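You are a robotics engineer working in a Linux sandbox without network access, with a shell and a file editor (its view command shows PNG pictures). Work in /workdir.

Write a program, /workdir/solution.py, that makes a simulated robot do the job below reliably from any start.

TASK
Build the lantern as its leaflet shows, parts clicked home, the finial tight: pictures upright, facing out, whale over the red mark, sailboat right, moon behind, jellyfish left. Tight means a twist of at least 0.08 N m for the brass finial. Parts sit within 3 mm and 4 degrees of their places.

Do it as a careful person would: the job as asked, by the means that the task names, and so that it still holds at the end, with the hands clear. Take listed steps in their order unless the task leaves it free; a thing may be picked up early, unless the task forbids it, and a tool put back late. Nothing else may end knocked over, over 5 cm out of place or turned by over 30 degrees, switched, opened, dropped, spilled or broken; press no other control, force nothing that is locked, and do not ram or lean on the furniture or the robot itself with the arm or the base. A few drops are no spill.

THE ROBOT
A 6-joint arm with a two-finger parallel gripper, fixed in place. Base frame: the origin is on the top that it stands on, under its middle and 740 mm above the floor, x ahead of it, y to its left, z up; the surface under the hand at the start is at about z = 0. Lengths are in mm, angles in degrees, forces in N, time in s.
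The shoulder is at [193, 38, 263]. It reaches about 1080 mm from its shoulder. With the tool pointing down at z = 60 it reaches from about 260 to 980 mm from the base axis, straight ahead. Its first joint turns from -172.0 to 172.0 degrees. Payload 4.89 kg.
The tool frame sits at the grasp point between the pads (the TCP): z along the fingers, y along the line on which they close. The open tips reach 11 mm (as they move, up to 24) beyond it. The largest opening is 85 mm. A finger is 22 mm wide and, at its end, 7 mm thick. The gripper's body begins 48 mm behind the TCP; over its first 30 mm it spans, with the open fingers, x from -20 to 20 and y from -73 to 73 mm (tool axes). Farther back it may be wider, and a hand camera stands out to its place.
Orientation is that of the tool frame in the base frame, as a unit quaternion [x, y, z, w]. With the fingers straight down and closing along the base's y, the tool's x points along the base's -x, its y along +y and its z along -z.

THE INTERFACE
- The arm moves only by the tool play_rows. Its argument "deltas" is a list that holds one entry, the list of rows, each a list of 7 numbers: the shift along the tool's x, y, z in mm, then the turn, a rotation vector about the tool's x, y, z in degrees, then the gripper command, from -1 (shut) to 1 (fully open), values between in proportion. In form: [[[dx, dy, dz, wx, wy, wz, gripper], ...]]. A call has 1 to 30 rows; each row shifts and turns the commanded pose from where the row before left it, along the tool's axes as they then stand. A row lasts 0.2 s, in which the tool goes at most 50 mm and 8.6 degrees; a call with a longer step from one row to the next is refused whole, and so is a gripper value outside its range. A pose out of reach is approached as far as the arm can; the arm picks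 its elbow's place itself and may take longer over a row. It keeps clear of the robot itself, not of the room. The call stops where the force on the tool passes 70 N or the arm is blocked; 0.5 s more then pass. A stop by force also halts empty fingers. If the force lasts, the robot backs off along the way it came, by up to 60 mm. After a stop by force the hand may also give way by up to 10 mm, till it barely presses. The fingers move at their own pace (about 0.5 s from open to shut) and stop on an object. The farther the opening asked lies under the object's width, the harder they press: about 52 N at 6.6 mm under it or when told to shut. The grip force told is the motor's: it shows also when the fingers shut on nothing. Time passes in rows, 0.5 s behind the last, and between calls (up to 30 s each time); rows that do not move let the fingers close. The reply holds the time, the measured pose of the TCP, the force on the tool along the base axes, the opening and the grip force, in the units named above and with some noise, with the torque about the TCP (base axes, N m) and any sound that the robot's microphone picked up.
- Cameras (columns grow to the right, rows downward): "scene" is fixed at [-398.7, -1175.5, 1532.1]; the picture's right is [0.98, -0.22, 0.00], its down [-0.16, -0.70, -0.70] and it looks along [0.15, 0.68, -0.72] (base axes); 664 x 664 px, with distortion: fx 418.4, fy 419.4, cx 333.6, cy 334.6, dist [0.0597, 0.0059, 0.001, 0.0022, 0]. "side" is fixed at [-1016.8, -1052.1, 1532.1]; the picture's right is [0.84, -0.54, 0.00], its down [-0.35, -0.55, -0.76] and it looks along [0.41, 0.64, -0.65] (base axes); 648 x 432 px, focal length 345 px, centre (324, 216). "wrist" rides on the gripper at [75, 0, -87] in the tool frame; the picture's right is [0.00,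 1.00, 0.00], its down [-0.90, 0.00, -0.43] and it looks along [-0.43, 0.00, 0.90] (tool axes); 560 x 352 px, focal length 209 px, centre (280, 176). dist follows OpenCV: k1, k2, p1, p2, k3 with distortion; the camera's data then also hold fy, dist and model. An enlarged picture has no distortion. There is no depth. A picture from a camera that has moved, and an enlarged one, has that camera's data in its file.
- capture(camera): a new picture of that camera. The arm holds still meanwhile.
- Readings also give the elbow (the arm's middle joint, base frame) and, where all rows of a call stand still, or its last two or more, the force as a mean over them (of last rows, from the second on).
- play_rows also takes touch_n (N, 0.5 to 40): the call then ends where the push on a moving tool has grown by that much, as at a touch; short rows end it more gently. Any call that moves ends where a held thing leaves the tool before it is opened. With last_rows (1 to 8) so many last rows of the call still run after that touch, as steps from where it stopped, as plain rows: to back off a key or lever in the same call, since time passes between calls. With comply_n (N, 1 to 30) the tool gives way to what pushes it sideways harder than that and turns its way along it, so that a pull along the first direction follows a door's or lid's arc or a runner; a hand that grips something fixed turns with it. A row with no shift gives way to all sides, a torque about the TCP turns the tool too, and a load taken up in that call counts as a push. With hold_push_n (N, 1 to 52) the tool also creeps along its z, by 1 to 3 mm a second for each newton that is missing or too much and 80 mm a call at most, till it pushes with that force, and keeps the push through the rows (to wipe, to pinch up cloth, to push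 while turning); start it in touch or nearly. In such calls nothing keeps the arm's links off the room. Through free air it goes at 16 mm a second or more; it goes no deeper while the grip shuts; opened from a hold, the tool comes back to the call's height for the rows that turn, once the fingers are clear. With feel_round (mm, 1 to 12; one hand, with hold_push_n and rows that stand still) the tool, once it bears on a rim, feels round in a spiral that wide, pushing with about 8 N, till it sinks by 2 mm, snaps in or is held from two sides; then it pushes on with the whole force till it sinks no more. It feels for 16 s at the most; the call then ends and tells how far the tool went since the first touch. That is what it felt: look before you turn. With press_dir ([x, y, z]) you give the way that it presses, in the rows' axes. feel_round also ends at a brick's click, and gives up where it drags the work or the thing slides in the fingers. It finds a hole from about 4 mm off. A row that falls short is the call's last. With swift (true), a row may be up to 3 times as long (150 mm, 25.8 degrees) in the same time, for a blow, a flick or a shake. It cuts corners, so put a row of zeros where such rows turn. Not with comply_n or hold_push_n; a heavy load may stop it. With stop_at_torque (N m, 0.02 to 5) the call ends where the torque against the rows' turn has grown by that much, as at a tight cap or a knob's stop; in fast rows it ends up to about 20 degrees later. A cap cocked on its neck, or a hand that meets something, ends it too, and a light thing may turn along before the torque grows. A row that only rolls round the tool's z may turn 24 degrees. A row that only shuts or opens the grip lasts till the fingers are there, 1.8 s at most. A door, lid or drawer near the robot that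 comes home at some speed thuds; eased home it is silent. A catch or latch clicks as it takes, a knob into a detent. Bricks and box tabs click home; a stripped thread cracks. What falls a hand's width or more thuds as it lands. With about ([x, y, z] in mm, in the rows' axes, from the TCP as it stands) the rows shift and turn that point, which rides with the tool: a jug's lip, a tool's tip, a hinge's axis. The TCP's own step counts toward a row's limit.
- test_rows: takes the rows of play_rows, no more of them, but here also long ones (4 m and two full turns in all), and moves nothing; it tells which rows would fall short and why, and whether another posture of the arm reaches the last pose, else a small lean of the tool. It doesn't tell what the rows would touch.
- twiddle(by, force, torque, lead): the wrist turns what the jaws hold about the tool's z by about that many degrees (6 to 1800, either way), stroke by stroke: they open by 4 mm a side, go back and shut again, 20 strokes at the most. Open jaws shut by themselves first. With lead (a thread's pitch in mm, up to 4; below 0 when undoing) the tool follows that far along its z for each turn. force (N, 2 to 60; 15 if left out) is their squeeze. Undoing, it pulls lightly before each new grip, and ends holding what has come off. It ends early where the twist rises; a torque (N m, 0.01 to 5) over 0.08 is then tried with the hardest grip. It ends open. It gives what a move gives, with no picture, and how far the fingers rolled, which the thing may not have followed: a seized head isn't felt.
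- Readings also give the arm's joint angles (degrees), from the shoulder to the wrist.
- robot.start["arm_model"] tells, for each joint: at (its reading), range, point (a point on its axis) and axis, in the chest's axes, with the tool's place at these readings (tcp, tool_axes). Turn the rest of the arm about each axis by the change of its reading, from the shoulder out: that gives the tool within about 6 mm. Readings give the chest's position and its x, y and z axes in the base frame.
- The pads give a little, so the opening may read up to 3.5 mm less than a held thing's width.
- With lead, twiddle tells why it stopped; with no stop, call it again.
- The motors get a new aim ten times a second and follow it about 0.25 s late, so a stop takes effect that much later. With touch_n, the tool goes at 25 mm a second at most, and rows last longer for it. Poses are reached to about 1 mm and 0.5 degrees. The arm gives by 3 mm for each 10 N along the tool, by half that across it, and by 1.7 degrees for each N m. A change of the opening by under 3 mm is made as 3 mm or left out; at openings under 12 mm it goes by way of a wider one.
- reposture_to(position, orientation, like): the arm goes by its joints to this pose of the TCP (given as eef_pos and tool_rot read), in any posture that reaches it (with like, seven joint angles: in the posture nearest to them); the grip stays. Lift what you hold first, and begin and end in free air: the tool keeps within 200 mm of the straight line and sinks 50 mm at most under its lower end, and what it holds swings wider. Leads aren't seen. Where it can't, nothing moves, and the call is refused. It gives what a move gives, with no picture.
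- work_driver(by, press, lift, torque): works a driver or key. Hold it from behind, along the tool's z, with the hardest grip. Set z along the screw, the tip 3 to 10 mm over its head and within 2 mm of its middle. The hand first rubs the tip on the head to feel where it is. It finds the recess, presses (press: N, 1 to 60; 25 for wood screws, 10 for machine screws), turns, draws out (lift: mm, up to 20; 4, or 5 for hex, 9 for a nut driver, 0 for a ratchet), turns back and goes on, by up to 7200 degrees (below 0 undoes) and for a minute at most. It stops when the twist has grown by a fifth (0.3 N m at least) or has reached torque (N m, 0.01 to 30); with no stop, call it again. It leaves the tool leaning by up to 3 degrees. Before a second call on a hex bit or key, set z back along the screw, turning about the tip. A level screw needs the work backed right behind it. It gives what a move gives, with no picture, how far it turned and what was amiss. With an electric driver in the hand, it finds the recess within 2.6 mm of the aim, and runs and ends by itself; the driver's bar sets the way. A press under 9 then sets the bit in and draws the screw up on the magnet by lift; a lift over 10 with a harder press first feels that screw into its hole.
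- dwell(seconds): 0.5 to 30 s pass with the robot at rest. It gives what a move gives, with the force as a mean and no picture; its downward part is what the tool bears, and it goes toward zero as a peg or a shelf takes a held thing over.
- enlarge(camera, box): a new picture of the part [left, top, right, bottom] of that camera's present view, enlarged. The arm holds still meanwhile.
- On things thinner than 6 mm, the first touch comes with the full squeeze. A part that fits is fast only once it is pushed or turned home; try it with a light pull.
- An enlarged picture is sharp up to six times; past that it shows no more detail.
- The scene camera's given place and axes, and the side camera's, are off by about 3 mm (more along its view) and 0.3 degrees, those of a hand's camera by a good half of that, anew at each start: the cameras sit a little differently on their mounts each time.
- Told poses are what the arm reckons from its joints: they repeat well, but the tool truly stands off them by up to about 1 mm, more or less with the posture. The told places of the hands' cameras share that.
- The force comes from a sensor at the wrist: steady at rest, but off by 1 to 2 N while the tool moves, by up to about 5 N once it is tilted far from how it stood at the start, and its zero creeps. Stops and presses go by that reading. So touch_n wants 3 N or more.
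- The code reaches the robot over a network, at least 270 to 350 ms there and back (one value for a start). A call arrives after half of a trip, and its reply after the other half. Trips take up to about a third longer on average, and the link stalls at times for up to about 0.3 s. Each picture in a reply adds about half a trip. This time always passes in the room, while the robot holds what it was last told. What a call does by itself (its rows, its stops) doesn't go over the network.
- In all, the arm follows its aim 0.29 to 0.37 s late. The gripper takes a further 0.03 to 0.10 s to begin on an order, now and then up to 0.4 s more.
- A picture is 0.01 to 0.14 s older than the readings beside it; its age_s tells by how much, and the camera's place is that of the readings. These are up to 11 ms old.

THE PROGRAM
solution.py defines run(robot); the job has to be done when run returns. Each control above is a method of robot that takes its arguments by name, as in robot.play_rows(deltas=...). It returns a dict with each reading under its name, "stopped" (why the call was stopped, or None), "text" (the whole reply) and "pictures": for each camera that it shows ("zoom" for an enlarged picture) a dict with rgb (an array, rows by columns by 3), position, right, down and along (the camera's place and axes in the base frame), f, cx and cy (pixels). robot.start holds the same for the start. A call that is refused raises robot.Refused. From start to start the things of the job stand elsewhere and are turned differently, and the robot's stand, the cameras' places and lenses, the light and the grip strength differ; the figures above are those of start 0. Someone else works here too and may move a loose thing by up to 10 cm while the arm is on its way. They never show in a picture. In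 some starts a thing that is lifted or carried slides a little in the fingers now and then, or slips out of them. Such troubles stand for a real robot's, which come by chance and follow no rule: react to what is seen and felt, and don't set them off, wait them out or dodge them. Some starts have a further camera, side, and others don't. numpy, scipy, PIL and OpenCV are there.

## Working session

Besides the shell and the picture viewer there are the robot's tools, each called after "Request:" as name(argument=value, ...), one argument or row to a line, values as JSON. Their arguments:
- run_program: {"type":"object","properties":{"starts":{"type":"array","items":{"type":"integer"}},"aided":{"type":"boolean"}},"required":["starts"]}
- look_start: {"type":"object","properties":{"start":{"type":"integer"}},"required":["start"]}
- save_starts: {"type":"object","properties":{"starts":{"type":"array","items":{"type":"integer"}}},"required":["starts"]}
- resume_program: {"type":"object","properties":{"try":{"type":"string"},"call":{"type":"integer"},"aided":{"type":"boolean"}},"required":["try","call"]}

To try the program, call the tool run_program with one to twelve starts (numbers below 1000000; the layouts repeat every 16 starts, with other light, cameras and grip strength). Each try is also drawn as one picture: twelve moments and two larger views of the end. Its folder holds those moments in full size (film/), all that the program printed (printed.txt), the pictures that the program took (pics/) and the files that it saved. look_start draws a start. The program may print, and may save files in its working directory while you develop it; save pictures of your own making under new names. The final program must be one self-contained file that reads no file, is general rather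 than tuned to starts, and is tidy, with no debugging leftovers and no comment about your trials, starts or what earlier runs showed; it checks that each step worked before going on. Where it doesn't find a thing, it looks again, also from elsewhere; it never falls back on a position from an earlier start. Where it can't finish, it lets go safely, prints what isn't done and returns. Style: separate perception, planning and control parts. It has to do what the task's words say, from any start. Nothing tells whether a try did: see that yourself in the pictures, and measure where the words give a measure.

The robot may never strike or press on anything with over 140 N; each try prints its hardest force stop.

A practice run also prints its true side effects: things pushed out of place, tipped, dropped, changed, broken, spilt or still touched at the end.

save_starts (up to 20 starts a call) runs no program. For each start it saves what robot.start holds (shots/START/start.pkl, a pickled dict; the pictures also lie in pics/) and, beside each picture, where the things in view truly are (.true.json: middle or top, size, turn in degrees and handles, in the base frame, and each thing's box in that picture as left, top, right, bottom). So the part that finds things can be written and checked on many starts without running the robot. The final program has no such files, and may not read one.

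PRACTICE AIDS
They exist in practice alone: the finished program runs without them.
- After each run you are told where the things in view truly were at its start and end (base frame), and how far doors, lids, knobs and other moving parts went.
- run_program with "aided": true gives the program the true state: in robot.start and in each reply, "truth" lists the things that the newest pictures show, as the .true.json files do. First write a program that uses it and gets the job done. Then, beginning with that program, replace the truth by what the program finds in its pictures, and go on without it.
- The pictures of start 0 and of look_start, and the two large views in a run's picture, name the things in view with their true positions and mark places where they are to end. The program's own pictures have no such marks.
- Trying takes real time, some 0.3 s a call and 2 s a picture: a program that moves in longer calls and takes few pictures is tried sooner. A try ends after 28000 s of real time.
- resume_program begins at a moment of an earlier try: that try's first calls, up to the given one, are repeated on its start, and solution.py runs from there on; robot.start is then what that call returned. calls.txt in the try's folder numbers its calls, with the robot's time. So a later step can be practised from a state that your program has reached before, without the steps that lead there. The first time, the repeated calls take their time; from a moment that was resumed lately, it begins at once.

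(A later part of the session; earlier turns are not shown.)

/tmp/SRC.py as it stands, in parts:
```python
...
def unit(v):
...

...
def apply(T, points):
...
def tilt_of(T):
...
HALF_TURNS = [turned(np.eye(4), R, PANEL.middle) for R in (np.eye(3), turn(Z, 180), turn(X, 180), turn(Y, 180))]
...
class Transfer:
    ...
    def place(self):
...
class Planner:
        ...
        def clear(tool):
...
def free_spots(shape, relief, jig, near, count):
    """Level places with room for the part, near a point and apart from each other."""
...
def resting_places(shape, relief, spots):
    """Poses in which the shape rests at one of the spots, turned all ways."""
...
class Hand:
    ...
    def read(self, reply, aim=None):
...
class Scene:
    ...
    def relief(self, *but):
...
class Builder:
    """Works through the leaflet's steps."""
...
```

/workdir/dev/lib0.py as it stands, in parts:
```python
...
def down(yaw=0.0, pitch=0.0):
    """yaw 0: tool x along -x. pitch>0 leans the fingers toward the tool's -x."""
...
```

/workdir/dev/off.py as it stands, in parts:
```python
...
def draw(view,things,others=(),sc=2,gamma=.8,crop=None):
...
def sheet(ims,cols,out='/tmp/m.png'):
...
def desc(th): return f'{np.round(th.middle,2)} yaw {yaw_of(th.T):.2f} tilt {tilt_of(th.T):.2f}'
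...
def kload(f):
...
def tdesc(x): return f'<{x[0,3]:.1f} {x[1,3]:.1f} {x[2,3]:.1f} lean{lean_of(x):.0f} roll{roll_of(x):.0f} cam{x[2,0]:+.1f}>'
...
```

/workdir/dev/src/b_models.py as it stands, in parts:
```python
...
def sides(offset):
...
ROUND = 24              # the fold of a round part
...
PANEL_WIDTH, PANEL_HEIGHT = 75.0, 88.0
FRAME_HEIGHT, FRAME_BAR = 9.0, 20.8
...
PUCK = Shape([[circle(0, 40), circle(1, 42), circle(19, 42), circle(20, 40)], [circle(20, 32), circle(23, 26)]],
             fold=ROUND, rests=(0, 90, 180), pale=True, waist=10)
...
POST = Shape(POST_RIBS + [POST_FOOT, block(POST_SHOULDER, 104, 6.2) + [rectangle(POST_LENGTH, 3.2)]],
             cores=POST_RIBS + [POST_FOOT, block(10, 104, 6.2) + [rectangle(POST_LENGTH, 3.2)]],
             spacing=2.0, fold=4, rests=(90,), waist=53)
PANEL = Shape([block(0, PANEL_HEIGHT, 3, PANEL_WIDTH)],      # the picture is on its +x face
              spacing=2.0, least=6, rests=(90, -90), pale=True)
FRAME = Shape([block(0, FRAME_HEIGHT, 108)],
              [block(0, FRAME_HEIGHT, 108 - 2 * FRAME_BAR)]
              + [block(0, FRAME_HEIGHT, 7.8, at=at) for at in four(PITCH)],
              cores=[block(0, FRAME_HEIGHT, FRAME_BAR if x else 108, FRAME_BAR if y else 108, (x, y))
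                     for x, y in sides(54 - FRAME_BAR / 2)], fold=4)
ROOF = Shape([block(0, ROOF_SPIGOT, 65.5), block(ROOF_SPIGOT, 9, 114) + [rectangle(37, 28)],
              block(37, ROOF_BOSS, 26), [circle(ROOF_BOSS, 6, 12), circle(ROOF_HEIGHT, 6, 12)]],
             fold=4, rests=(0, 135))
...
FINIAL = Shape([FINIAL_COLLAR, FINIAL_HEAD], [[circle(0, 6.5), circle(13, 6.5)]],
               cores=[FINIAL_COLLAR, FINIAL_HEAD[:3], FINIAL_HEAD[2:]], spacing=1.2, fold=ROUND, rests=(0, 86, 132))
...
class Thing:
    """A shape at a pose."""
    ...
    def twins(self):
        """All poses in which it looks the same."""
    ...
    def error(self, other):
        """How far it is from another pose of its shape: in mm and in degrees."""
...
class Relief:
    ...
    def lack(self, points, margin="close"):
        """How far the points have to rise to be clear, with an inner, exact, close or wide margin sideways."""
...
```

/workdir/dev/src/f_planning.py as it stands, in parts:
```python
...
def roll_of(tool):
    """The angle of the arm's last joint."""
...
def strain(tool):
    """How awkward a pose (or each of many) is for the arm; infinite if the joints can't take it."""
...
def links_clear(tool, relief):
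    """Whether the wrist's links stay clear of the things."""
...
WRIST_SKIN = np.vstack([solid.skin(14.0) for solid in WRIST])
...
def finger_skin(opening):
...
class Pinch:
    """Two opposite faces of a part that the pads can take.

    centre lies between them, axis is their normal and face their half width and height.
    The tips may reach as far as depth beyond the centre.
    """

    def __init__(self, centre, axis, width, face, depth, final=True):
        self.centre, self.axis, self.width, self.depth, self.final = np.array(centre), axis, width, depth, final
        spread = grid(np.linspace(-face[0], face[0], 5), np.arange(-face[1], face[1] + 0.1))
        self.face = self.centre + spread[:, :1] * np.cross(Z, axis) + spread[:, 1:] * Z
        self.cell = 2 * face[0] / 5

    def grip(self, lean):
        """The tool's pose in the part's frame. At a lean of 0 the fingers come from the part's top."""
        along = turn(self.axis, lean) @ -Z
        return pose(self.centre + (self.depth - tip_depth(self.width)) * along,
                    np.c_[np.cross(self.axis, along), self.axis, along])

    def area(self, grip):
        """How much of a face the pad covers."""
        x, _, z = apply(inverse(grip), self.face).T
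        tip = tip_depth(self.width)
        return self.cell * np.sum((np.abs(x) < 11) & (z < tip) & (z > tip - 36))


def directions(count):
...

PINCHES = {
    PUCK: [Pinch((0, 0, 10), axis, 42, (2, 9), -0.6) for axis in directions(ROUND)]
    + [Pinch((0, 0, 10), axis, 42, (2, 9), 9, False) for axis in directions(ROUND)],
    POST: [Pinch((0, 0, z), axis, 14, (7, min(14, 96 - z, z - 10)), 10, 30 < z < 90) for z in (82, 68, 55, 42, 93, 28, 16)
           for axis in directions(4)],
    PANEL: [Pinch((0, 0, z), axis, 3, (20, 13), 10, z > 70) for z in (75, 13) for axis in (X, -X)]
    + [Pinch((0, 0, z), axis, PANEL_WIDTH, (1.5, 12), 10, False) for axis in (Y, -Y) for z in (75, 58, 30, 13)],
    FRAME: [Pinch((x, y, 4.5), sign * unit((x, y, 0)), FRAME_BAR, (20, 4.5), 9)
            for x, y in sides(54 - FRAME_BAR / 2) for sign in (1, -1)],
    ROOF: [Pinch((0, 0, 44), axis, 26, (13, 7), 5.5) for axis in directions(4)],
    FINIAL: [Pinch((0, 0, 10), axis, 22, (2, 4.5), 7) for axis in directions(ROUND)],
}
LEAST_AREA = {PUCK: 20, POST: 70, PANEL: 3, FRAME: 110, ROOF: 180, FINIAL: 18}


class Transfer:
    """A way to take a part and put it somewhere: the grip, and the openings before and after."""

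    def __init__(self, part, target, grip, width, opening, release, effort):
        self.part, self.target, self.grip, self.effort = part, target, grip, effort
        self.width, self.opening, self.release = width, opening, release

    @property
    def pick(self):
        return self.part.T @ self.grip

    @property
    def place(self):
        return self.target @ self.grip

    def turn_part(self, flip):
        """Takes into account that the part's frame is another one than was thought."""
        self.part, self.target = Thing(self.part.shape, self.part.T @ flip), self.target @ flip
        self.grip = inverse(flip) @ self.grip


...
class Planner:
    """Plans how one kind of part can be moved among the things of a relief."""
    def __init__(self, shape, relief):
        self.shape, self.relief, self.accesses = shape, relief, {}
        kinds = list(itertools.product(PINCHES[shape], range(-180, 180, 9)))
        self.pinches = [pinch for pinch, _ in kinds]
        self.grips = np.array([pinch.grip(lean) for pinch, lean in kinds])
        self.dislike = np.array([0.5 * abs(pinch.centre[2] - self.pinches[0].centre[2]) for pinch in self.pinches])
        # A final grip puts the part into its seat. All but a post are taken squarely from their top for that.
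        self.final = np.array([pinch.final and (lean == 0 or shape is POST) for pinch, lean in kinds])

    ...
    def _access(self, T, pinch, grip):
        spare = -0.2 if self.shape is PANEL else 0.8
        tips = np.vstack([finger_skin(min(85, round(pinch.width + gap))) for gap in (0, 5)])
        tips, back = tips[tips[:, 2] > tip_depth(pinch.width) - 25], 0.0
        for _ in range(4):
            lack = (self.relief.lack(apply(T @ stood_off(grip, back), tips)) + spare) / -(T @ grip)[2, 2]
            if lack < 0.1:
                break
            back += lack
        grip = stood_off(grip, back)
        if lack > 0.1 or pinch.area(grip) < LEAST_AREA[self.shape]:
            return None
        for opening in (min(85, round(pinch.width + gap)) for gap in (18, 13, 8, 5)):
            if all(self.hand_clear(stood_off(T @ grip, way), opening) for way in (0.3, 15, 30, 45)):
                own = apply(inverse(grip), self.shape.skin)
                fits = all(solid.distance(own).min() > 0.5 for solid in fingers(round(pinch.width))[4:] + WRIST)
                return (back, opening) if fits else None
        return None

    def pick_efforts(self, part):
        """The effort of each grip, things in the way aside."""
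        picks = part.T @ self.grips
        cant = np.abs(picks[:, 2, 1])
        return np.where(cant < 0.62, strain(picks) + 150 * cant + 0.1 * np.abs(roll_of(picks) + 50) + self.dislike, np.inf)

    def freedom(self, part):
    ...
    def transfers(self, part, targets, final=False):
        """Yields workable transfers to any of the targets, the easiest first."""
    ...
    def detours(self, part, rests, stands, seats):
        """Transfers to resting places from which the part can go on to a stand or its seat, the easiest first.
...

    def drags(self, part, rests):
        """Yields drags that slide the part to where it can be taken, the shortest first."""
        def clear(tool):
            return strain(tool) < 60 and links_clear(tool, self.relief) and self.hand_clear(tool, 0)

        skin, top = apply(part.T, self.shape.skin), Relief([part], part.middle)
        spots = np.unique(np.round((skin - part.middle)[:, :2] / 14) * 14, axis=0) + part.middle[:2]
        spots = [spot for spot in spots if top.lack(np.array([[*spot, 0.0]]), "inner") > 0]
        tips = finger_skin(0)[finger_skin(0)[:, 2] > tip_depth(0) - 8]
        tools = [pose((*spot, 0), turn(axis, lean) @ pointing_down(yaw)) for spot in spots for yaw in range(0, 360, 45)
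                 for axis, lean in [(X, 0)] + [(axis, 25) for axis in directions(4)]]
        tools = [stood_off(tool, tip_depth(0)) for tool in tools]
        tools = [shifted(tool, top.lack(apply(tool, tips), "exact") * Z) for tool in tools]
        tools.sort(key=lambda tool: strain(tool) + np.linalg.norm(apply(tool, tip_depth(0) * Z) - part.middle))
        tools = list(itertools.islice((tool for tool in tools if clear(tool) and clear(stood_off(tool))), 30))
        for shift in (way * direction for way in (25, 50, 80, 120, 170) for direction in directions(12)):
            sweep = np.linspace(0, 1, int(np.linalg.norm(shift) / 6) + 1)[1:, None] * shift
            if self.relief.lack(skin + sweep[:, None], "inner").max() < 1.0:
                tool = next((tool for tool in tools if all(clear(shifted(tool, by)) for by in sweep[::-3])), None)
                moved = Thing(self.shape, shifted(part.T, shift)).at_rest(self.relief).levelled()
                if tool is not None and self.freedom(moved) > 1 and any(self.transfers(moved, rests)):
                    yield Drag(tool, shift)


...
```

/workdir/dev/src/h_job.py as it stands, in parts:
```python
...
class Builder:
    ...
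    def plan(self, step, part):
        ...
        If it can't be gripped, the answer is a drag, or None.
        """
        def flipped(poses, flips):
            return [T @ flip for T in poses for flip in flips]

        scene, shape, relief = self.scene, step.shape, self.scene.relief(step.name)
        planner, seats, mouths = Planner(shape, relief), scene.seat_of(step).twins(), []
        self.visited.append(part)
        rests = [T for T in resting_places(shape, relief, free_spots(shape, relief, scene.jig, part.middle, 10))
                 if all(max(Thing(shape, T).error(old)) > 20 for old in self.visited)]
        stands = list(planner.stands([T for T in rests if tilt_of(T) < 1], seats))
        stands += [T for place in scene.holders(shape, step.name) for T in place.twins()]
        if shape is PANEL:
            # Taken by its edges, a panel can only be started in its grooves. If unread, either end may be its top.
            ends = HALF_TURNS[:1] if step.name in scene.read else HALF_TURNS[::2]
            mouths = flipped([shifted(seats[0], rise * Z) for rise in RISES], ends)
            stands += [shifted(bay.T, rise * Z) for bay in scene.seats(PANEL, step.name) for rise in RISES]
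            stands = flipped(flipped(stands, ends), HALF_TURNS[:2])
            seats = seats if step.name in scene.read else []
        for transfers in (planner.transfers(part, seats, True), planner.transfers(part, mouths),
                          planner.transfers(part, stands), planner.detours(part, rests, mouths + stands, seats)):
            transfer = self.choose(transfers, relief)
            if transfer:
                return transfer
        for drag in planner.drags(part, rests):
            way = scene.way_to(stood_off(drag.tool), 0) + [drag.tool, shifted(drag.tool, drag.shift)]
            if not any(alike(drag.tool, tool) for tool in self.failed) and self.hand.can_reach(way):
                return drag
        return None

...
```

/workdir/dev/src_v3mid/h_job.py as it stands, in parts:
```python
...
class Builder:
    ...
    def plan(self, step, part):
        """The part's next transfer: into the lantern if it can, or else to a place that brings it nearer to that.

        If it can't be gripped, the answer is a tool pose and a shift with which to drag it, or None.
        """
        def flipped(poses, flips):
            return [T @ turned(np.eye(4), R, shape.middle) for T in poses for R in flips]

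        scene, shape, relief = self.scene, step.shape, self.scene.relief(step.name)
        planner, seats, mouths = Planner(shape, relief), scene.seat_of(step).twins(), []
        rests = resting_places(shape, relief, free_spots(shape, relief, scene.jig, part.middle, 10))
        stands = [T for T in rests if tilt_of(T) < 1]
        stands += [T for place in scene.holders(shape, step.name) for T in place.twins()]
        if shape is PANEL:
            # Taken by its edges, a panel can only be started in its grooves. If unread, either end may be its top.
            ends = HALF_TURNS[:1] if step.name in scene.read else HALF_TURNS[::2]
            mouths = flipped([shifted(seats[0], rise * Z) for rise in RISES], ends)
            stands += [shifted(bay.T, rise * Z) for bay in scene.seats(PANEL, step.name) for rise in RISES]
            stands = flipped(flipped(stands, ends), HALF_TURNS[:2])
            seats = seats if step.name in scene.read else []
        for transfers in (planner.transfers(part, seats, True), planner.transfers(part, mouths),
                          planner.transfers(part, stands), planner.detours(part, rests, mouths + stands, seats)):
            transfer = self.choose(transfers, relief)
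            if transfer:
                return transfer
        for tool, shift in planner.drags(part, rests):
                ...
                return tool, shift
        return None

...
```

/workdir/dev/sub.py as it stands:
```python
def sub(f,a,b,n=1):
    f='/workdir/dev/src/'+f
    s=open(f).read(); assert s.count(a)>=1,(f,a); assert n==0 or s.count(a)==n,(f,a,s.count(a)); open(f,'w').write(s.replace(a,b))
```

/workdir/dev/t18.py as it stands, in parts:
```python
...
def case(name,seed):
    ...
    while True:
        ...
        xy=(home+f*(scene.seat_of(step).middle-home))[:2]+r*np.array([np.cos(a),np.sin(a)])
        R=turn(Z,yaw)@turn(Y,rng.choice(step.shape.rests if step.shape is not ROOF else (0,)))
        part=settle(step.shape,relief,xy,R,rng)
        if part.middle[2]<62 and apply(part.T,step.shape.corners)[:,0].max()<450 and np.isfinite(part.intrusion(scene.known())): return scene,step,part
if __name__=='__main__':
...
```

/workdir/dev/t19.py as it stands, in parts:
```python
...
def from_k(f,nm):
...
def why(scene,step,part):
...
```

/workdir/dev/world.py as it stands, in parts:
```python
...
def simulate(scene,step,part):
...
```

```bash
cd /workdir; python3 - <<'E'
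import glob,re
n=0
for d in sorted(glob.glob('runs/*_start*')):
    try: L=open(d+'/log.txt').read().split('\n')
    except: continue
    n+=1
    for i,l in enumerate(L):
        if 'left the tool' in l and not any('INJECTED' in x for x in L[max(0,i-6):i+2]):
            j=max([k for k in range(i) if L[k].startswith('pick')] or [0])
            print(d[5:],'|',L[j][:60],'| calls since pick',sum(x.startswith('      .') and 'pic' not in x for x in L[j:i]),'|',l.strip()[:50])
print(n)
E
grep -l -i 'moved\|someone' runs/*/printed.txt runs/*/calls.txt 2>/dev/null | head; cat dev/x_drop.py
```

```text
007_start1 |    truth first led puck [225.0, -605.0, 21.0] -90.0 0 rel [  | calls since pick 0 | !! play_rows 335.0 [234.5, -488.8, 140.1] [0.6, 0.
007_start1 |    truth first led puck [225.0, -605.0, 21.0] -90.0 0 rel [  | calls since pick 0 | !! play_rows 342.2 [234.6, -489.2, 141.3] [-0.1, 1
007_start1 |    truth first led puck [225.0, -605.0, 21.0] -90.0 0 rel [  | calls since pick 0 | !! play_rows 347.6 [234.8, -488.8, 140.5] [0.1, 0.
007_start1 |    truth first led puck [225.0, -605.0, 21.0] -90.0 0 rel [  | calls since pick 0 | !! play_rows 350.8 [234.9, -488.9, 141.1] [0.1, 0.
007_start1 |    truth first led puck [225.0, -605.0, 21.0] -90.0 0 rel [  | calls since pick 0 | !! play_rows 354.7 [234.9, -489.7, 198.7] [0.1, 0.
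007_start11 |    truth first led puck [229.0, -659.0, 21.0] 165.0 0 rel [  | calls since pick 0 | !! play_rows 99.6 [353.7, -711.4, 240.3] [-0.3, -0
007_start11 |    truth first led puck [229.0, -659.0, 21.0] 165.0 0 rel [  | calls since pick 0 | !! play_rows 164.1 [199.6, -255.7, 228.9] [0.2, -0
007_start11 |    truth first led puck [229.0, -659.0, 21.0] 165.0 0 rel [  | calls since pick 0 | !! play_rows 184.5 [310.1, -365.1, 238.5] [0.5, -0
007_start11 |    truth first led puck [229.0, -659.0, 21.0] 165.0 0 rel [  | calls since pick 0 | !! play_rows 295.3 [234.8, -489.3, 140.3] [0.1, 0.
007_start11 |    truth first led puck [229.0, -659.0, 21.0] 165.0 0 rel [  | calls since pick 0 | !! play_rows 307.7 [235.1, -488.9, 189.8] [0.1, -0
007_start3 |    truth first led puck [138.0, -487.0, 19.0] 164.0 25 rel [ | calls since pick 0 | !! play_rows 326.4 [234.8, -490.9, 199.1] [0.0, 0.
007_start4 |    truth first led puck [149.0, -299.0, 21.0] -125.0 0 rel [ | calls since pick 0 | !! play_rows 349.4 [236.0, -488.8, 184.9] [-0.6, 0
011_start2 | pick finial 0.48 [204.6 -622.8 21.4 y0.1 t2.2] tool <205.0 - | calls since pick 22 | . 1242.30 <238.9 -496.0 249.0 lean5 roll-29> F [-1
011_start2 | pick finial 0.48 [204.6 -622.8 21.4 y0.1 t2.2] tool <205.0 - | calls since pick 23 | TROUBLE finial a move fell short: stopped in row 3
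014_start0 | pick post 1 0.84 [353.3 -711.8 63.0 y-0.1 t0.1] tool <353.3  | calls since pick 4 | . 138.80 <277.1 -455.0 174.6 lean0 roll-80> (0.00 
014_start1 | pick whale panel 0.90 [200.2 -254.7 53.3 y-179.9 t0.0] tool  | calls since pick 4 | . 479.60 <200.2 -254.6 201.1 lean0 roll1> (0.00 0.
014_start9 | pick sailboat panel 0.86 [309.7 -365.0 53.8 y179.9 t0.1] too | calls since pick 5 | . 463.20 <257.5 -479.2 225.0 lean0 roll-54> (0.00 
016_start9 | pick sailboat panel 0.91 [309.9 -365.2 53.7 y179.9 t0.1] too | calls since pick 4 | . 467.30 <310.0 -364.9 190.5 lean0 roll17> (0.00 0
016_start9 | pick top frame 0.83 [323.5 -619.9 24.1 y0.1 t0.1] tool <323. | calls since pick 3 | . 715.00 <323.4 -576.6 64.0 lean1 roll-78> (0.00 0
017_start8 | pick post 3 0.83 [308.5 -713.3 63.4 y0.0 t0.2] tool <308.6 - | calls since pick 4 | . 384.30 <298.6 -691.0 176.6 lean0 roll-82> (0.00 
018_start18 | pick post 3 0.74 [106.1 -618.9 6.9 y89.8 t90.0] tool <105.9  | calls since pick 5 | . 729.40 <105.8 -570.9 117.3 lean45 roll-9> (0.00 
018_start18 | pick finial 0.87 [196.3 -649.5 21.6 y-0.0 t0.0] tool <196.0  | calls since pick 3 | . 1584.80 <196.1 -649.6 56.5 lean0 roll-45> (0.00 
018_start18 | pick finial 0.87 [196.3 -649.5 21.6 y-0.0 t0.0] tool <196.0  | calls since pick 4 | . 1586.10 <196.3 -649.1 92.0 lean0 roll-45> (0.00 
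48
# development only: lets parts fall at a random moment of their carry
_DROP = dict(rng=None, todo={}, left=None)
_CHANCE = {PUCK: 0.3, POST: 0.15, PANEL: 0.7, FRAME: 0.7, ROOF: 0.6, FINIAL: 1.0}
_pick0, _play0, _lower0 = Builder.pick, Hand.play, Builder.lower
def _pick(self, step, transfer, views):
    d = _DROP; name = step.name
    if d['rng'] is None:
        d['rng'] = np.random.default_rng(int(self.hand.lens.rgb.sum()) + SEED)
    _pick0(self, step, transfer, views)
    if name not in d['todo'] and self.scene.over_lantern(Thing(transfer.part.shape, transfer.target)):
        d['todo'][name] = d['rng'].random() < _CHANCE[transfer.part.shape]
        if d['todo'][name]: d['left'] = d['rng'].uniform(0.15, 0.75)
def _play(self, poses, **options):
    d = _DROP
    if d['left'] is None or self.load is None or len(poses) < 6:
        return _play0(self, poses, **options)
    n = max(1, int(d['left'] * (len(poses) - 3))); d['left'] = None
    if n > 26: _play0(self, poses[:n - 20]); poses = poses[n - 20:]; n = 20
    part = poses[:n + 3]; rows = self.rows(part)
    for r in rows[n:]: r[6] = float(np.clip((self.width + 16) / 42.5 - 1, -1, 1))
    place, self.load = self.load, None
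    self.order = min(85, self.width + 16)
    note('INJECTED DROP at', part[n])
    self.read(self.robot.play_rows(deltas=[rows]), part[-1])
    raise Dropped(place.moved(self.pose))
Builder.pick, Hand.play = _pick, _play
SEED = 0
_install0 = Builder.install
def _install(self, step):
    t = self.hand.robot.capture(camera='wrist')['clock']
    _install0(self, step)
    print(step.name, 'injected' if _DROP['todo'].get(step.name) else '', round(self.hand.robot.capture(camera='wrist')['clock'] - t))
```

```bash
cd /workdir/dev; ls ../runs/018_start10/*examine_sailboat* ; cat world.py; cat t19.py | head -40; cat > t24.py <<'E'
exec(open('/workdir/dev/off.py').read())
vs,part,known,tr=kload(sys.argv[1])
print(desc(part),part.T[:3,:3].round(2)); print(apply(part.T,part.shape.corners).round())
sheet([draw(v,[part],known,sc=1.7) for v in vs],2)
E
python3 t24.py $(ls ../runs/018_start10/*examine_sailboat* | tail -1)
```

```text
../runs/018_start10/k051_examine_sailboat_panel.pkl
class FakeHand:
    aim=pose((235,-490,300),pointing_down(0)); opening=85; load=None
    def can_reach(self,corners):
        for t in corners:
            c,axis,link=wrist_of(t[:3,3],t[:3,2]); d=np.linalg.norm(c-100*link-WRIST_OFFSET*axis-COLUMN)
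            if angle_between(axis,Y)>109 or d<150 or d>800: return False
        return True
def world(name,layout):
    jig,P=nominal(); scene=Scene(FakeHand()); scene.parts=dict(jig=jig,**P)
    tr=layout_truth(layout); t=tr.get('lantern leaflet',dict(centre=[520,-490],yaw=-90))
    scene.parts['leaflet']=Thing(KEEP_OUT,upright((*t['centre'][:2],0),t['yaw']+90)@pose((-90,0,0)))
    for nm,key,sh in (('roof','lantern roof',ROOF),('finial','brass finial',FINIAL),('LED puck','led puck',PUCK)):
        if key in tr: t=tr[key]; scene.parts[nm]=Thing(sh,upright(np.array(t['centre'])-sh.middle,t['yaw']))
    for step in STEPS:
        if step.name==name: break
        scene.parts[step.name]=scene.seat_of(step); scene.built.append(step.name)
    scene.parts.pop(name,None); scene.read.add(name)
    return scene,step
def simulate(scene,step,part):
    b=Builder.__new__(Builder); b.scene=scene; b.hand=scene.hand; b.failed=[]; b.visited=[]; chain=''
    for _ in range(6):
        scene.parts[step.name]=part; seat=scene.seat_of(step)
        what=b.plan(step,part)
        if what is None: return chain+'X'
        if isinstance(what,Drag): b.failed.append(what.tool); part=Thing(part.shape,shifted(part.T,what.shift)).at_rest(scene.relief(step.name)); chain+='d'; continue
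        part=Thing(part.shape,what.target)
        if np.linalg.norm((part.middle-seat.middle)[:2])<3:
            part=Thing(part.shape,shifted(part.T,seat.middle-part.middle))
            if part.error(seat)[1]<5: return chain+'F'
            chain+='R'
        elif part.shape is PANEL and part.middle[2]>80: part=Thing(PANEL,shifted(part.T,(71-part.middle[2])*Z)); chain+='B'
        else: chain+='H' if tilt_of(part.T)<5 else 'l'
    return chain+'X'
# replays the plan for a saved examine
exec(open('/workdir/dev/t13.py').read())
def from_k(f,nm):
    vs,th,known,tr=kload(f); scene=Scene(FakeHand())
    scene.parts={'jig':known[1],'base':known[2]}
    for i,k in enumerate(known[3:]): scene.parts[{FRAME:'top frame',ROOF:'roof'}.get(k.shape,str(i))]=k
    scene.read.add(nm); step=[s for s in STEPS if s.name==nm][0]
    return scene,step,th
def why(scene,step,part):
    pl=Planner(step.shape,scene.relief(step.name)); part=part.levelled(); e=pl.pick_efforts(part)
    ks=np.flatnonzero(np.isfinite(e)); print('feasible for arm',len(ks),'accessible',[(int(pl.pinches[k].centre[2]),tdesc(part.T@pl.grips[k])) for k in ks if pl.access(part.T,k)][:6])
def top(scene,part,name):
    r=scene.relief(name); own=Relief([part],scene.jig.middle); im=cv2.applyColorMap(np.clip(np.sqrt(r.exact)*20,0,255).astype(np.uint8),cv2.COLORMAP_VIRIDIS); im[own.exact>0]=(0,0,255)
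    c=r._cells(part.middle); return cv2.resize(im[c[0]-130:c[0]+130,c[1]-130:c[1]+130][::-1,::-1],None,fx=1.4,fy=1.4)
if __name__=='x' and len(sys.argv)>1 and sys.argv[1]=='run':
    ims=[]
    for f,nm in (('../runs/017_start13/k030_examine_post_3.pkl','post 3'),(sorted(glob.glob('../runs/017_start5/k*examine_sailboat*'))[-1],'sailboat panel')):
        scene,step,part=from_k(f,nm); why(scene,step,part); print(simulate(scene,step,part)); ims.append(top(scene,part,nm))
    exec(open('t18.py').read().split("exec(open('/workdir/dev/world.py').read())")[1])
    for name,seeds in (('panel',(11,14,40)),('post',(1,6,28,42))):
        for seed in seeds:
            scene,step,part=case(name,seed); why(scene,step,part); ims.append(top(scene,part,step.name))
    sheet(ims,3)
[ 248.4  -488.95   49.73] yaw 50.17 tilt 119.27 [[-0.31 -0.77  0.56]
 [-0.38  0.64  0.67]
 [-0.87 -0.   -0.49]]
[[ 195. -495.   70.]
 [ 195. -494.   72.]
 [ 253. -542.   73.]
 [ 252. -543.   70.]
 [ 244. -436.   27.]
 [ 245. -435.   29.]
 [ 302. -483.   30.]
 [ 301. -484.   27.]]
```

View /tmp/m.png

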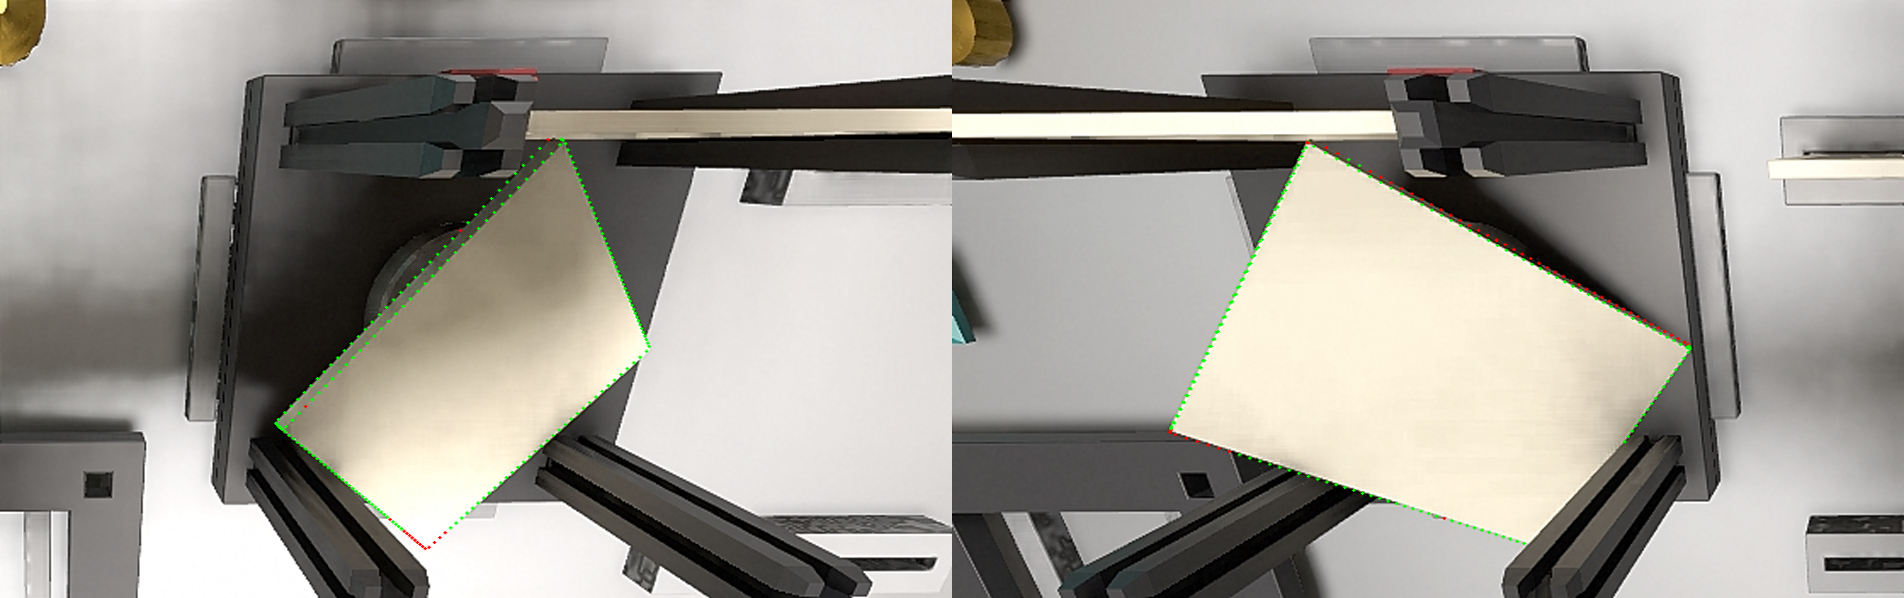

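```bash
cd /workdir/dev; cp -r src src_v4; python3 - <<'E'
exec(open('sub.py').read())
f='f_planning.py'
s=open('src/'+f).read()
a=s.index('PINCHES = {'); b=s.index('class Transfer:')
s=s[:a]+'''PINCHES = {
    PUCK: [Pinch((0, 0, 10), axis, 42, (2, 9), depth, 20, depth < 0) for depth in (-0.6, 9) for axis in directions(ROUND)],
    POST: [Pinch((0, 0, z), axis, 14, (7, min(14, 96 - z, z - 10)), 10, 70, 30 < z < 90)
           for z in (82, 68, 55, 42, 93, 28, 16) for axis in directions(4)],
    PANEL: [Pinch((0, 0, z), axis, 3, (20, 13), 10, 100, z > 70) for z in (75, 13) for axis in (X, -X)]
    + [Pinch((0, 0, z), axis, PANEL_WIDTH, (1.5, 12), 10, 3, False) for axis in (Y, -Y) for z in (75, 58, 30, 13)]
    + [Pinch((0, y, z), axis, 3, (9, 9), 8, 100, False) for y in (28, -28) for z in (78.5, 44, 9.5) for axis in (X, -X)],
    FRAME: [Pinch((x, y, 4.5), sign * unit((x, y, 0)), FRAME_BAR, (20, 4.5), 9, 110)
            for x, y in sides(54 - FRAME_BAR / 2) for sign in (1, -1)],
    ROOF: [Pinch((0, 0, 44), axis, 26, (13, 7), 5.5, 180) for axis in directions(4)],
    FINIAL: [Pinch((0, 0, 10), axis, 22, (2, 4.5), 7, 18) for axis in directions(ROUND)],
}


'''+s[b:]
open('src/'+f,'w').write(s)
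sub(f,'''    The tips may reach as far as depth beyond the centre.
    """

    def __init__(self, centre, axis, width, face, depth, final=True):
        self.centre, self.axis, self.width, self.depth, self.final = np.array(centre), axis, width, depth, final
''','''    The tips may reach as far as depth beyond the centre, and the pads have to cover the least area.
    """

    def __init__(self, centre, axis, width, face, depth, least, final=True):
        self.centre, self.axis, self.width = np.array(centre), axis, width
        self.depth, self.least, self.final = depth, least, final
''')
sub(f,"pinch.area(grip) < LEAST_AREA[self.shape]","pinch.area(grip) < pinch.least")
sub(f,'''        self.dislike = np.array([0.5 * abs(pinch.centre[2] - self.pinches[0].centre[2]) for pinch in self.pinches])
''','''        self.dislike = np.abs([pinch.centre - self.pinches[0].centre for pinch in self.pinches]) @ (0, 0, 0.5)
        if shape is PANEL:
            self.dislike += [2 * abs(pinch.centre[1]) for pinch in self.pinches]
''')
sub(f,'''        return np.where(cant < 0.62, strain(picks) + 150 * cant + 0.1 * np.abs(roll_of(picks) + 50) + self.dislike, np.inf)
''','''        efforts = strain(picks) + 150 * cant + 0.1 * np.abs(roll_of(picks) + 50) + self.dislike
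        return np.where((cant < 0.62) | (self.shape is PANEL), efforts, np.inf)
''')
E
cat t13.py | head -5; cat > t25.py <<'E'
exec(open('/workdir/dev/t19.py').read())
scene,step,part=from_k('../runs/018_start10/k051_examine_sailboat_panel.pkl','sailboat panel')
why(scene,step,part); t0=time.time(); print(simulate(scene,step,part),time.time()-t0)
pl=Planner(step.shape,scene.relief(step.name)); e=pl.pick_efforts(part)
for k in np.flatnonzero(np.isfinite(e)):
    tool=part.T@pl.grips[k]; p=pl.pinches[k]
    if p.width==3: print(p.centre,tdesc(tool),'links',links_clear(tool,pl.relief),'wrist',round(pl.relief.lack(apply(tool,WRIST_SKIN),'wide')),'fing',round(pl.relief.lack(apply(tool,finger_skin(8)))))
E
python3 t25.py | head -60
```

```text
__name__='x'
exec(open('/workdir/dev/off.py').read())
exec(open('/workdir/dev/world.py').read())
def lying(shape,c,yaw,tilt):
    R=turn(Z,yaw)@turn(Y,tilt); return Thing(shape,pose(np.array(c)-R@shape.middle,R))
feasible for arm 244 accessible [(13, '<231.1 -522.6 70.4 lean67 roll109 cam-0.3>'), (13, '<229.0 -522.2 71.0 lean64 roll108 cam-0.2>'), (13, '<229.0 -522.2 71.0 lean64 roll-72 cam+0.2>'), (13, '<231.1 -522.6 70.4 lean67 roll-71 cam+0.3>'), (9, '<241.8 -540.7 74.5 lean61 roll107 cam+0.0>'), (9, '<250.7 -544.7 73.0 lean67 roll110 cam-0.3>')]
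X 0.7830798625946045
[ 0  0 75] <257.9 -477.6 41.4 lean61 roll108 cam+0.0> links True wrist 83 fing 116
[ 0  0 75] <256.3 -476.0 41.3 lean61 roll107 cam+0.1> links True wrist 85 fing 117
[ 0  0 75] <254.9 -474.3 41.1 lean62 roll107 cam+0.2> links True wrist 88 fing 117
[ 0  0 75] <253.8 -472.5 40.7 lean64 roll107 cam+0.2> links True wrist 91 fing 116
[ 0  0 75] <265.7 -481.0 40.1 lean67 roll110 cam-0.3> links True wrist 101 fing 98
[ 0  0 75] <263.6 -480.6 40.7 lean64 roll110 cam-0.2> links True wrist 92 fing 76
[ 0  0 75] <261.6 -479.9 41.1 lean62 roll109 cam-0.1> links True wrist 66 fing 77
[ 0  0 75] <259.7 -478.8 41.3 lean61 roll108 cam-0.1> links True wrist 82 fing 76
[ 0  0 75] <257.9 -477.6 41.4 lean61 roll-72 cam-0.0> links True wrist 83 fing 116
[ 0  0 75] <259.7 -478.8 41.3 lean61 roll-72 cam+0.1> links True wrist 82 fing 76
[ 0  0 75] <261.6 -479.9 41.1 lean62 roll-71 cam+0.1> links True wrist 66 fing 77
[ 0  0 75] <263.6 -480.6 40.7 lean64 roll-70 cam+0.2> links True wrist 92 fing 76
[ 0  0 75] <265.7 -481.0 40.1 lean67 roll-70 cam+0.3> links True wrist 101 fing 98
[ 0  0 75] <253.8 -472.5 40.7 lean64 roll-73 cam-0.2> links True wrist 91 fing 116
[ 0  0 75] <254.9 -474.3 41.1 lean62 roll-73 cam-0.2> links True wrist 88 fing 117
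[ 0  0 75] <256.3 -476.0 41.3 lean61 roll-73 cam-0.1> links True wrist 85 fing 117
[ 0  0 13] <223.3 -519.1 71.7 lean61 roll106 cam+0.0> links True wrist 25 fing 76
[ 0  0 13] <221.7 -517.6 71.6 lean61 roll106 cam+0.1> links True wrist 26 fing 77
[ 0  0 13] <220.3 -515.9 71.4 lean62 roll105 cam+0.2> links True wrist 33 fing 79
[ 0  0 13] <219.3 -514.1 71.0 lean64 roll105 cam+0.2> links True wrist 26 fing 79
[ 0  0 13] <231.1 -522.6 70.4 lean67 roll109 cam-0.3> links True wrist -34 fing -12
[ 0  0 13] <229.0 -522.2 71.0 lean64 roll108 cam-0.2> links True wrist -27 fing -12
[ 0  0 13] <227.0 -521.5 71.4 lean62 roll107 cam-0.1> links True wrist -3 fing 62
[ 0  0 13] <225.1 -520.4 71.7 lean61 roll107 cam-0.1> links True wrist 15 fing 68
[ 0  0 13] <223.3 -519.1 71.7 lean61 roll-74 cam-0.0> links True wrist 25 fing 76
[ 0  0 13] <225.1 -520.4 71.7 lean61 roll-73 cam+0.1> links True wrist 14 fing 70
[ 0  0 13] <227.0 -521.5 71.4 lean62 roll-73 cam+0.1> links True wrist -3 fing 64
[ 0  0 13] <229.0 -522.2 71.0 lean64 roll-72 cam+0.2> links True wrist -27 fing -12
[ 0  0 13] <231.1 -522.6 70.4 lean67 roll-71 cam+0.3> links True wrist -34 fing -12
[ 0  0 13] <219.3 -514.1 71.0 lean64 roll-75 cam-0.2> links True wrist 26 fing 79
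[ 0  0 13] <220.3 -515.9 71.4 lean62 roll-75 cam-0.2> links True wrist 33 fing 78
[ 0  0 13] <221.7 -517.6 71.6 lean61 roll-74 cam-0.1> links True wrist 26 fing 78
[ 0.  28.  78.5] <237.2 -458.7 40.7 lean61 roll106 cam+0.0> links True wrist 84 fing 116
[ 0.  28.  78.5] <235.3 -456.9 40.6 lean61 roll106 cam+0.1> links True wrist 85 fing 109
[ 0.  28.  78.5] <233.8 -455.0 40.3 lean62 roll105 cam+0.2> links True wrist 86 fing 105
[ 0.  28.  78.5] <246.1 -462.6 39.2 lean67 roll110 cam-0.3> links True wrist 74 fing 32
[ 0.  28.  78.5] <243.7 -462.1 39.8 lean64 roll109 cam-0.2> links True wrist 87 fing 110
[ 0.  28.  78.5] <241.4 -461.3 40.3 lean62 roll108 cam-0.1> links True wrist 86 fing 117
[ 0.  28.  78.5] <239.2 -460.1 40.6 lean61 roll107 cam-0.1> links True wrist 85 fing 117
[ 0.  28.  78.5] <237.2 -458.7 40.7 lean61 roll-74 cam-0.0> links True wrist 84 fing 117
[ 0.  28.  78.5] <239.2 -460.1 40.6 lean61 roll-73 cam+0.1> links True wrist 85 fing 117
[ 0.  28.  78.5] <241.4 -461.3 40.3 lean62 roll-72 cam+0.1> links True wrist 86 fing 117
[ 0.  28.  78.5] <243.7 -462.1 39.8 lean64 roll-71 cam+0.2> links True wrist 88 fing 110
[ 0.  28.  78.5] <246.1 -462.6 39.2 lean67 roll-70 cam+0.3> links True wrist 72 fing 32
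[ 0.  28.  78.5] <233.8 -455.0 40.3 lean62 roll-75 cam-0.2> links True wrist 86 fing 105
[ 0.  28.  78.5] <235.3 -456.9 40.6 lean61 roll-74 cam-0.1> links True wrist 85 fing 109
[ 0 28 44] <217.9 -481.8 57.5 lean61 roll106 cam+0.0> links True wrist 75 fing 95
[ 0 28 44] <216.1 -480.1 57.4 lean61 roll105 cam+0.1> links True wrist 74 fing 92
[ 0 28 44] <214.6 -478.1 57.1 lean62 roll104 cam+0.2> links True wrist 56 fing 84
[ 0 28 44] <226.9 -485.8 56.0 lean67 roll109 cam-0.3> links True wrist 73 fing 93
[ 0 28 44] <224.5 -485.3 56.7 lean64 roll108 cam-0.2> links True wrist 77 fing 95
[ 0 28 44] <222.2 -484.4 57.1 lean62 roll107 cam-0.1> links True wrist 77 fing 96
[ 0 28 44] <220.0 -483.3 57.4 lean61 roll106 cam-0.1> links True wrist 76 fing 95
[ 0 28 44] <217.9 -481.8 57.5 lean61 roll-74 cam-0.0> links True wrist 75 fing 95
[ 0 28 44] <220.0 -483.3 57.4 lean61 roll-74 cam+0.1> links True wrist 76 fing 95
[ 0 28 44] <222.2 -484.4 57.1 lean62 roll-73 cam+0.1> links True wrist 77 fing 96
[ 0 28 44] <224.5 -485.3 56.7 lean64 roll-72 cam+0.2> links True wrist 76 fing 95
[ 0 28 44] <226.9 -485.8 56.0 lean67 roll-71 cam+0.3> links True wrist 73 fing 94Exception ignored on flushing sys.stdout:
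BrokenPipeError: [Errno 32] Broken pipe
```

```bash
cd /workdir/dev; python3 - <<'E'
exec(open('sub.py').read())
f='h_job.py'
sub(f,'''        rests = [T for T in resting_places(shape, relief, free_spots(shape, relief, scene.jig, part.middle, 10))
                 if all(max(Thing(shape, T).error(old)) > 20 for old in self.visited)]
        stands = list(planner.stands([T for T in rests if tilt_of(T) < 1], seats))
        stands += [T for place in scene.holders(shape, step.name) for T in place.twins()]
        if shape is PANEL:
''','''        rests = resting_places(shape, relief, free_spots(shape, relief, scene.jig, part.middle, 10))
        holders = [T for place in scene.holders(shape, step.name) for T in place.twins()]
        rests = [T for T in rests + flipped(holders, HALF_TURNS[2:] if shape is PANEL else [])
                 if all(max(Thing(shape, T).error(old)) > 20 for old in self.visited)]
        stands = list(planner.stands([T for T in rests if tilt_of(T) < 1], seats)) + holders
        if shape is PANEL:
''')
E
cat > t25.py <<'E'
exec(open('/workdir/dev/t19.py').read())
scene,step,part=from_k('../runs/018_start10/k051_examine_sailboat_panel.pkl','sailboat panel')
t0=time.time(); print(simulate(scene,step,part),time.time()-t0)
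scene.read.clear(); print(simulate(scene,step,part),time.time()-t0)
E
python3 t25.py; sed -e 's/if part.middle\[2\]<62 and/if part.middle[2]<75 and/' -e 's/^        R=turn(Z,yaw)@turn(Y,rng.choice/        xy=np.array([235.,-490])+rng.normal(0,22,2); yaw=rng.uniform(0,360)\n        R=turn(Z,yaw)@turn(Y,rng.uniform(-50,50))@turn(X,rng.normal(0,20))@turn(Y,rng.choice/' t18.py > t26.py; (timeout 500 python3 t26.py post 0 30 > /tmp/a.txt &) ; timeout 500 python3 t26.py panel 0 30; sleep 5; cat /tmp/a.txt
```

```text
llF 2.2936041355133057
RRRRRRX 3.3267316818237305
11 whale panel [ 239. -491.   42.] axis [ 0.82 -0.57  0.  ] y [0.57 0.82 0.  ] X
14 whale panel [ 236. -482.   42.] axis [ 0.89 -0.46 -0.  ] y [-0.46 -0.89  0.  ] X
15 jellyfish panel [ 237. -471.   59.] axis [-0.74 -0.1  -0.66] y [ 0.09 -0.99  0.05] llllllX
18 jellyfish panel [ 230. -476.   72.] axis [ 0.56 -0.43 -0.71] y [-0.25 -0.9   0.34] llllllX
21 sailboat panel [ 220. -519.   65.] axis [-0.47  0.88  0.  ] y [ 0.01  0.   -1.  ] llllX
{'dF': 9, 'F': 6, 'lF': 3, 'dRF': 3, 'lBF': 2, 'X': 2, 'llllllX': 2, 'llllF': 1, 'llllX': 1, 'dlBF': 1} failed 5 11 14 15 18 21 worst time 10
15 post 4 [ 252. -467.   34.] axis [-0.87  0.49  0.  ] y [-0.49 -0.87  0.  ] X
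25 post 3 [ 258. -467.   34.] axis [ 0.27 -0.96  0.  ] y [ 0.96  0.27 -0.  ] X
{'lF': 12, 'F': 10, 'dF': 3, 'X': 2, 'dlF': 2, 'HF': 1} failed 2 15 25 worst time 7
```

```bash
cd /workdir/dev; cat > t27.py <<'E'
exec(open(sys.argv[1] if 0 else '/workdir/dev/'+__import__('sys').argv[1]).read().split("if __name__=='__main__':")[0])
_plan=Builder.plan
def plan(self,step,part):
    t0=time.time(); w=_plan(self,step,part)
    print('  from',desc(part),'->',w and (f'drag {w.shift}' if isinstance(w,Drag) else f'{desc(Thing(part.shape,w.target))} w{w.width} {tdesc(w.pick)} {tdesc(w.place)}'),f'{time.time()-t0:.0f}s'); return w
Builder.plan=plan
for seed in sys.argv[3:]:
    scene,step,part=case(sys.argv[2],int(seed)); print(seed,step.name); print(simulate(scene,step,part))
E
python3 t27.py t26.py panel 15 21
```

```text
15 jellyfish panel
  from [ 237.04 -470.53   59.13] yaw -168.47 tilt 131.56 -> [ 310. -365.   53.] yaw 180.00 tilt 180.00 w3 <243.1 -432.0 65.9 lean59 roll-6 cam-0.4> <310.0 -327.6 66.0 lean36 roll23 cam-0.6> 2s
  from [ 310. -365.   53.] yaw 180.00 tilt 180.00 -> [ 310. -365.   53.] yaw 0.00 tilt 180.00 w75.0 <310.0 -365.0 88.5 lean0 roll-73 cam+0.0> <310.0 -365.0 88.5 lean0 roll107 cam+0.0> 2s
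  from [ 310. -365.   53.] yaw 0.00 tilt 180.00 -> [ 310. -255.   53.] yaw 0.00 tilt 180.00 w75.0 <310.0 -365.0 88.5 lean0 roll-73 cam+0.0> <310.0 -255.0 88.5 lean0 roll-68 cam+0.0> 2s
  from [ 310. -255.   53.] yaw 0.00 tilt 180.00 -> [ 310. -255.   53.] yaw 180.00 tilt 180.00 w75.0 <310.0 -255.0 88.5 lean0 roll-68 cam+0.0> <310.0 -255.0 88.5 lean0 roll112 cam+0.0> 1s
  from [ 310. -255.   53.] yaw 180.00 tilt 180.00 -> [ 200. -365.   53.] yaw 180.00 tilt 180.00 w75.0 <310.0 -255.0 88.5 lean0 roll-68 cam+0.0> <200.0 -365.0 88.5 lean0 roll-89 cam+0.0> 1s
  from [ 200. -365.   53.] yaw 180.00 tilt 180.00 -> [ 195.  -620.    10.5] yaw 180.00 tilt 90.00 w75.0 <216.5 -365.0 51.0 lean54 roll-47 cam+0.8> <197.0 -620.0 27.0 lean36 roll-106 cam-0.6> 1s
llllllX
21 sailboat panel
  from [ 219.52 -519.13   64.51] yaw 27.58 tilt 89.99 -> [ 310. -365.   53.] yaw 180.00 tilt 180.00 w3 <239.9 -557.5 70.9 lean63 roll-8 cam+0.9> <310.0 -358.6 96.5 lean27 roll21 cam-0.5> 1s
  from [ 310. -365.   53.] yaw 180.00 tilt 180.00 -> [ 310. -365.   53.] yaw 0.00 tilt 180.00 w75.0 <310.0 -365.0 88.5 lean0 roll-73 cam+0.0> <310.0 -365.0 88.5 lean0 roll107 cam+0.0> 1s
  from [ 310. -365.   53.] yaw 0.00 tilt 180.00 -> [ 200. -255.   53.] yaw 0.00 tilt 180.00 w75.0 <310.0 -365.0 88.5 lean0 roll-73 cam+0.0> <200.0 -255.0 88.5 lean0 roll-89 cam+0.0> 1s
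  from [ 200. -255.   53.] yaw 0.00 tilt 180.00 -> [ 200. -255.   53.] yaw 180.00 tilt 180.00 w75.0 <200.0 -255.0 88.5 lean0 roll-89 cam+0.0> <200.0 -255.0 88.5 lean0 roll91 cam+0.0> 1s
  from [ 200. -255.   53.] yaw 180.00 tilt 180.00 -> None 0s
llllX
```

```bash
cd /workdir/dev; python3 - <<'E'
exec(open('sub.py').read())
f='h_job.py'
sub(f,'''        rests = resting_places(shape, relief, free_spots(shape, relief, scene.jig, part.middle, 10))
        holders = [T for place in scene.holders(shape, step.name) for T in place.twins()]
        rests = [T for T in rests + flipped(holders, HALF_TURNS[2:] if shape is PANEL else [])
                 if all(max(Thing(shape, T).error(old)) > 20 for old in self.visited)]
''','''        rests = [T for T in resting_places(shape, relief, free_spots(shape, relief, scene.jig, part.middle, 10))
                 if all(max(Thing(shape, T).error(old)) > 20 for old in self.visited)]
        holders = [T for place in scene.holders(shape, step.name) for T in place.twins()]
''')
sub(f,'''planner.transfers(part, stands), planner.detours(part, rests, mouths + stands, seats)):
''','''planner.transfers(part, stands), planner.detours(part, rests, mouths + stands, seats),
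                          planner.stopovers(part, flipped(holders, HALF_TURNS[2:]) if shape is PANEL else [], rests)):
''')
sub('f_planning.py','''    def drags(self, part, rests):
''','''    def stopovers(self, part, places, rests):
        """Transfers to those of the places from which the part can be laid down."""
        yield from self.transfers(part, [T for T in places if any(self.transfers(Thing(self.shape, T), rests))])

    def drags(self, part, rests):
''')
E
python3 t25.py; (timeout 550 python3 t18.py finial 0 40 > /tmp/a.txt &) ; timeout 500 python3 t26.py panel 0 50;  cat /tmp/a.txt
```

```text
llF 1.4657702445983887
RRRRRRX 2.626560926437378
11 whale panel [ 239. -491.   42.] axis [ 0.82 -0.57  0.  ] y [0.57 0.82 0.  ] X
14 whale panel [ 236. -482.   42.] axis [ 0.89 -0.46 -0.  ] y [-0.46 -0.89  0.  ] X
21 sailboat panel [ 220. -519.   65.] axis [-0.47  0.88  0.  ] y [ 0.01  0.   -1.  ] X
35 whale panel [ 209. -490.   71.] axis [ 0. -0. -1.] y [ 0.14  0.99 -0.  ] X
42 whale panel [ 239. -497.   42.] axis [0.67 0.74 0.  ] y [-0.74  0.67  0.  ] X
46 moon panel [ 245. -486.   54.] axis [-0.12 -0.81  0.58] y [ 0.99 -0.15  0.  ] X
48 whale panel [ 246. -494.   41.] axis [ 0.55 -0.83 -0.04] y [ 0.83  0.55 -0.04] X
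{'dF': 14, 'F': 12, 'X': 7, 'lF': 4, 'dRF': 4, 'dlBF': 3, 'lBF': 2, 'lllBF': 1, 'llF': 1, 'llBF': 1, 'dBF': 1} failed 7 11 14 21 35 42 46 48 worst time 11
5 finial [ 165. -504.   23.] axis [0.47 0.53 0.71] y [-0.7   0.71 -0.08] X
```

```bash
cd /workdir/dev; timeout 500 python3 t18.py panel 0 60;  cat /tmp/a.txt
```

```text
11 whale panel [ 262. -384.   18.] axis [-0.23 -0.97 -0.  ] y [-0.95  0.22 -0.21] X
14 whale panel [ 231. -476.   49.] axis [-0.63 -0.73 -0.26] y [ 0.78 -0.61 -0.14] X
24 sailboat panel [ 244. -479.   52.] axis [-0.47  0.87  0.12] y [ 0.72  0.46 -0.52] X
35 whale panel [ 222. -479.   40.] axis [0.7  0.72 0.  ] y [-0.68  0.66 -0.3 ] X
{'lF': 21, 'F': 16, 'lBF': 10, 'X': 4, 'BF': 2, 'dF': 2, 'HF': 2, 'lRF': 1, 'ddlF': 1, 'dlF': 1} failed 4 11 14 24 35 worst time 5
5 finial [ 165. -504.   23.] axis [0.47 0.53 0.71] y [-0.7   0.71 -0.08] X
12 finial [ 135. -502.   10.] axis [ 0.26  0.71 -0.66] y [-0.9   0.43  0.1 ] X
```

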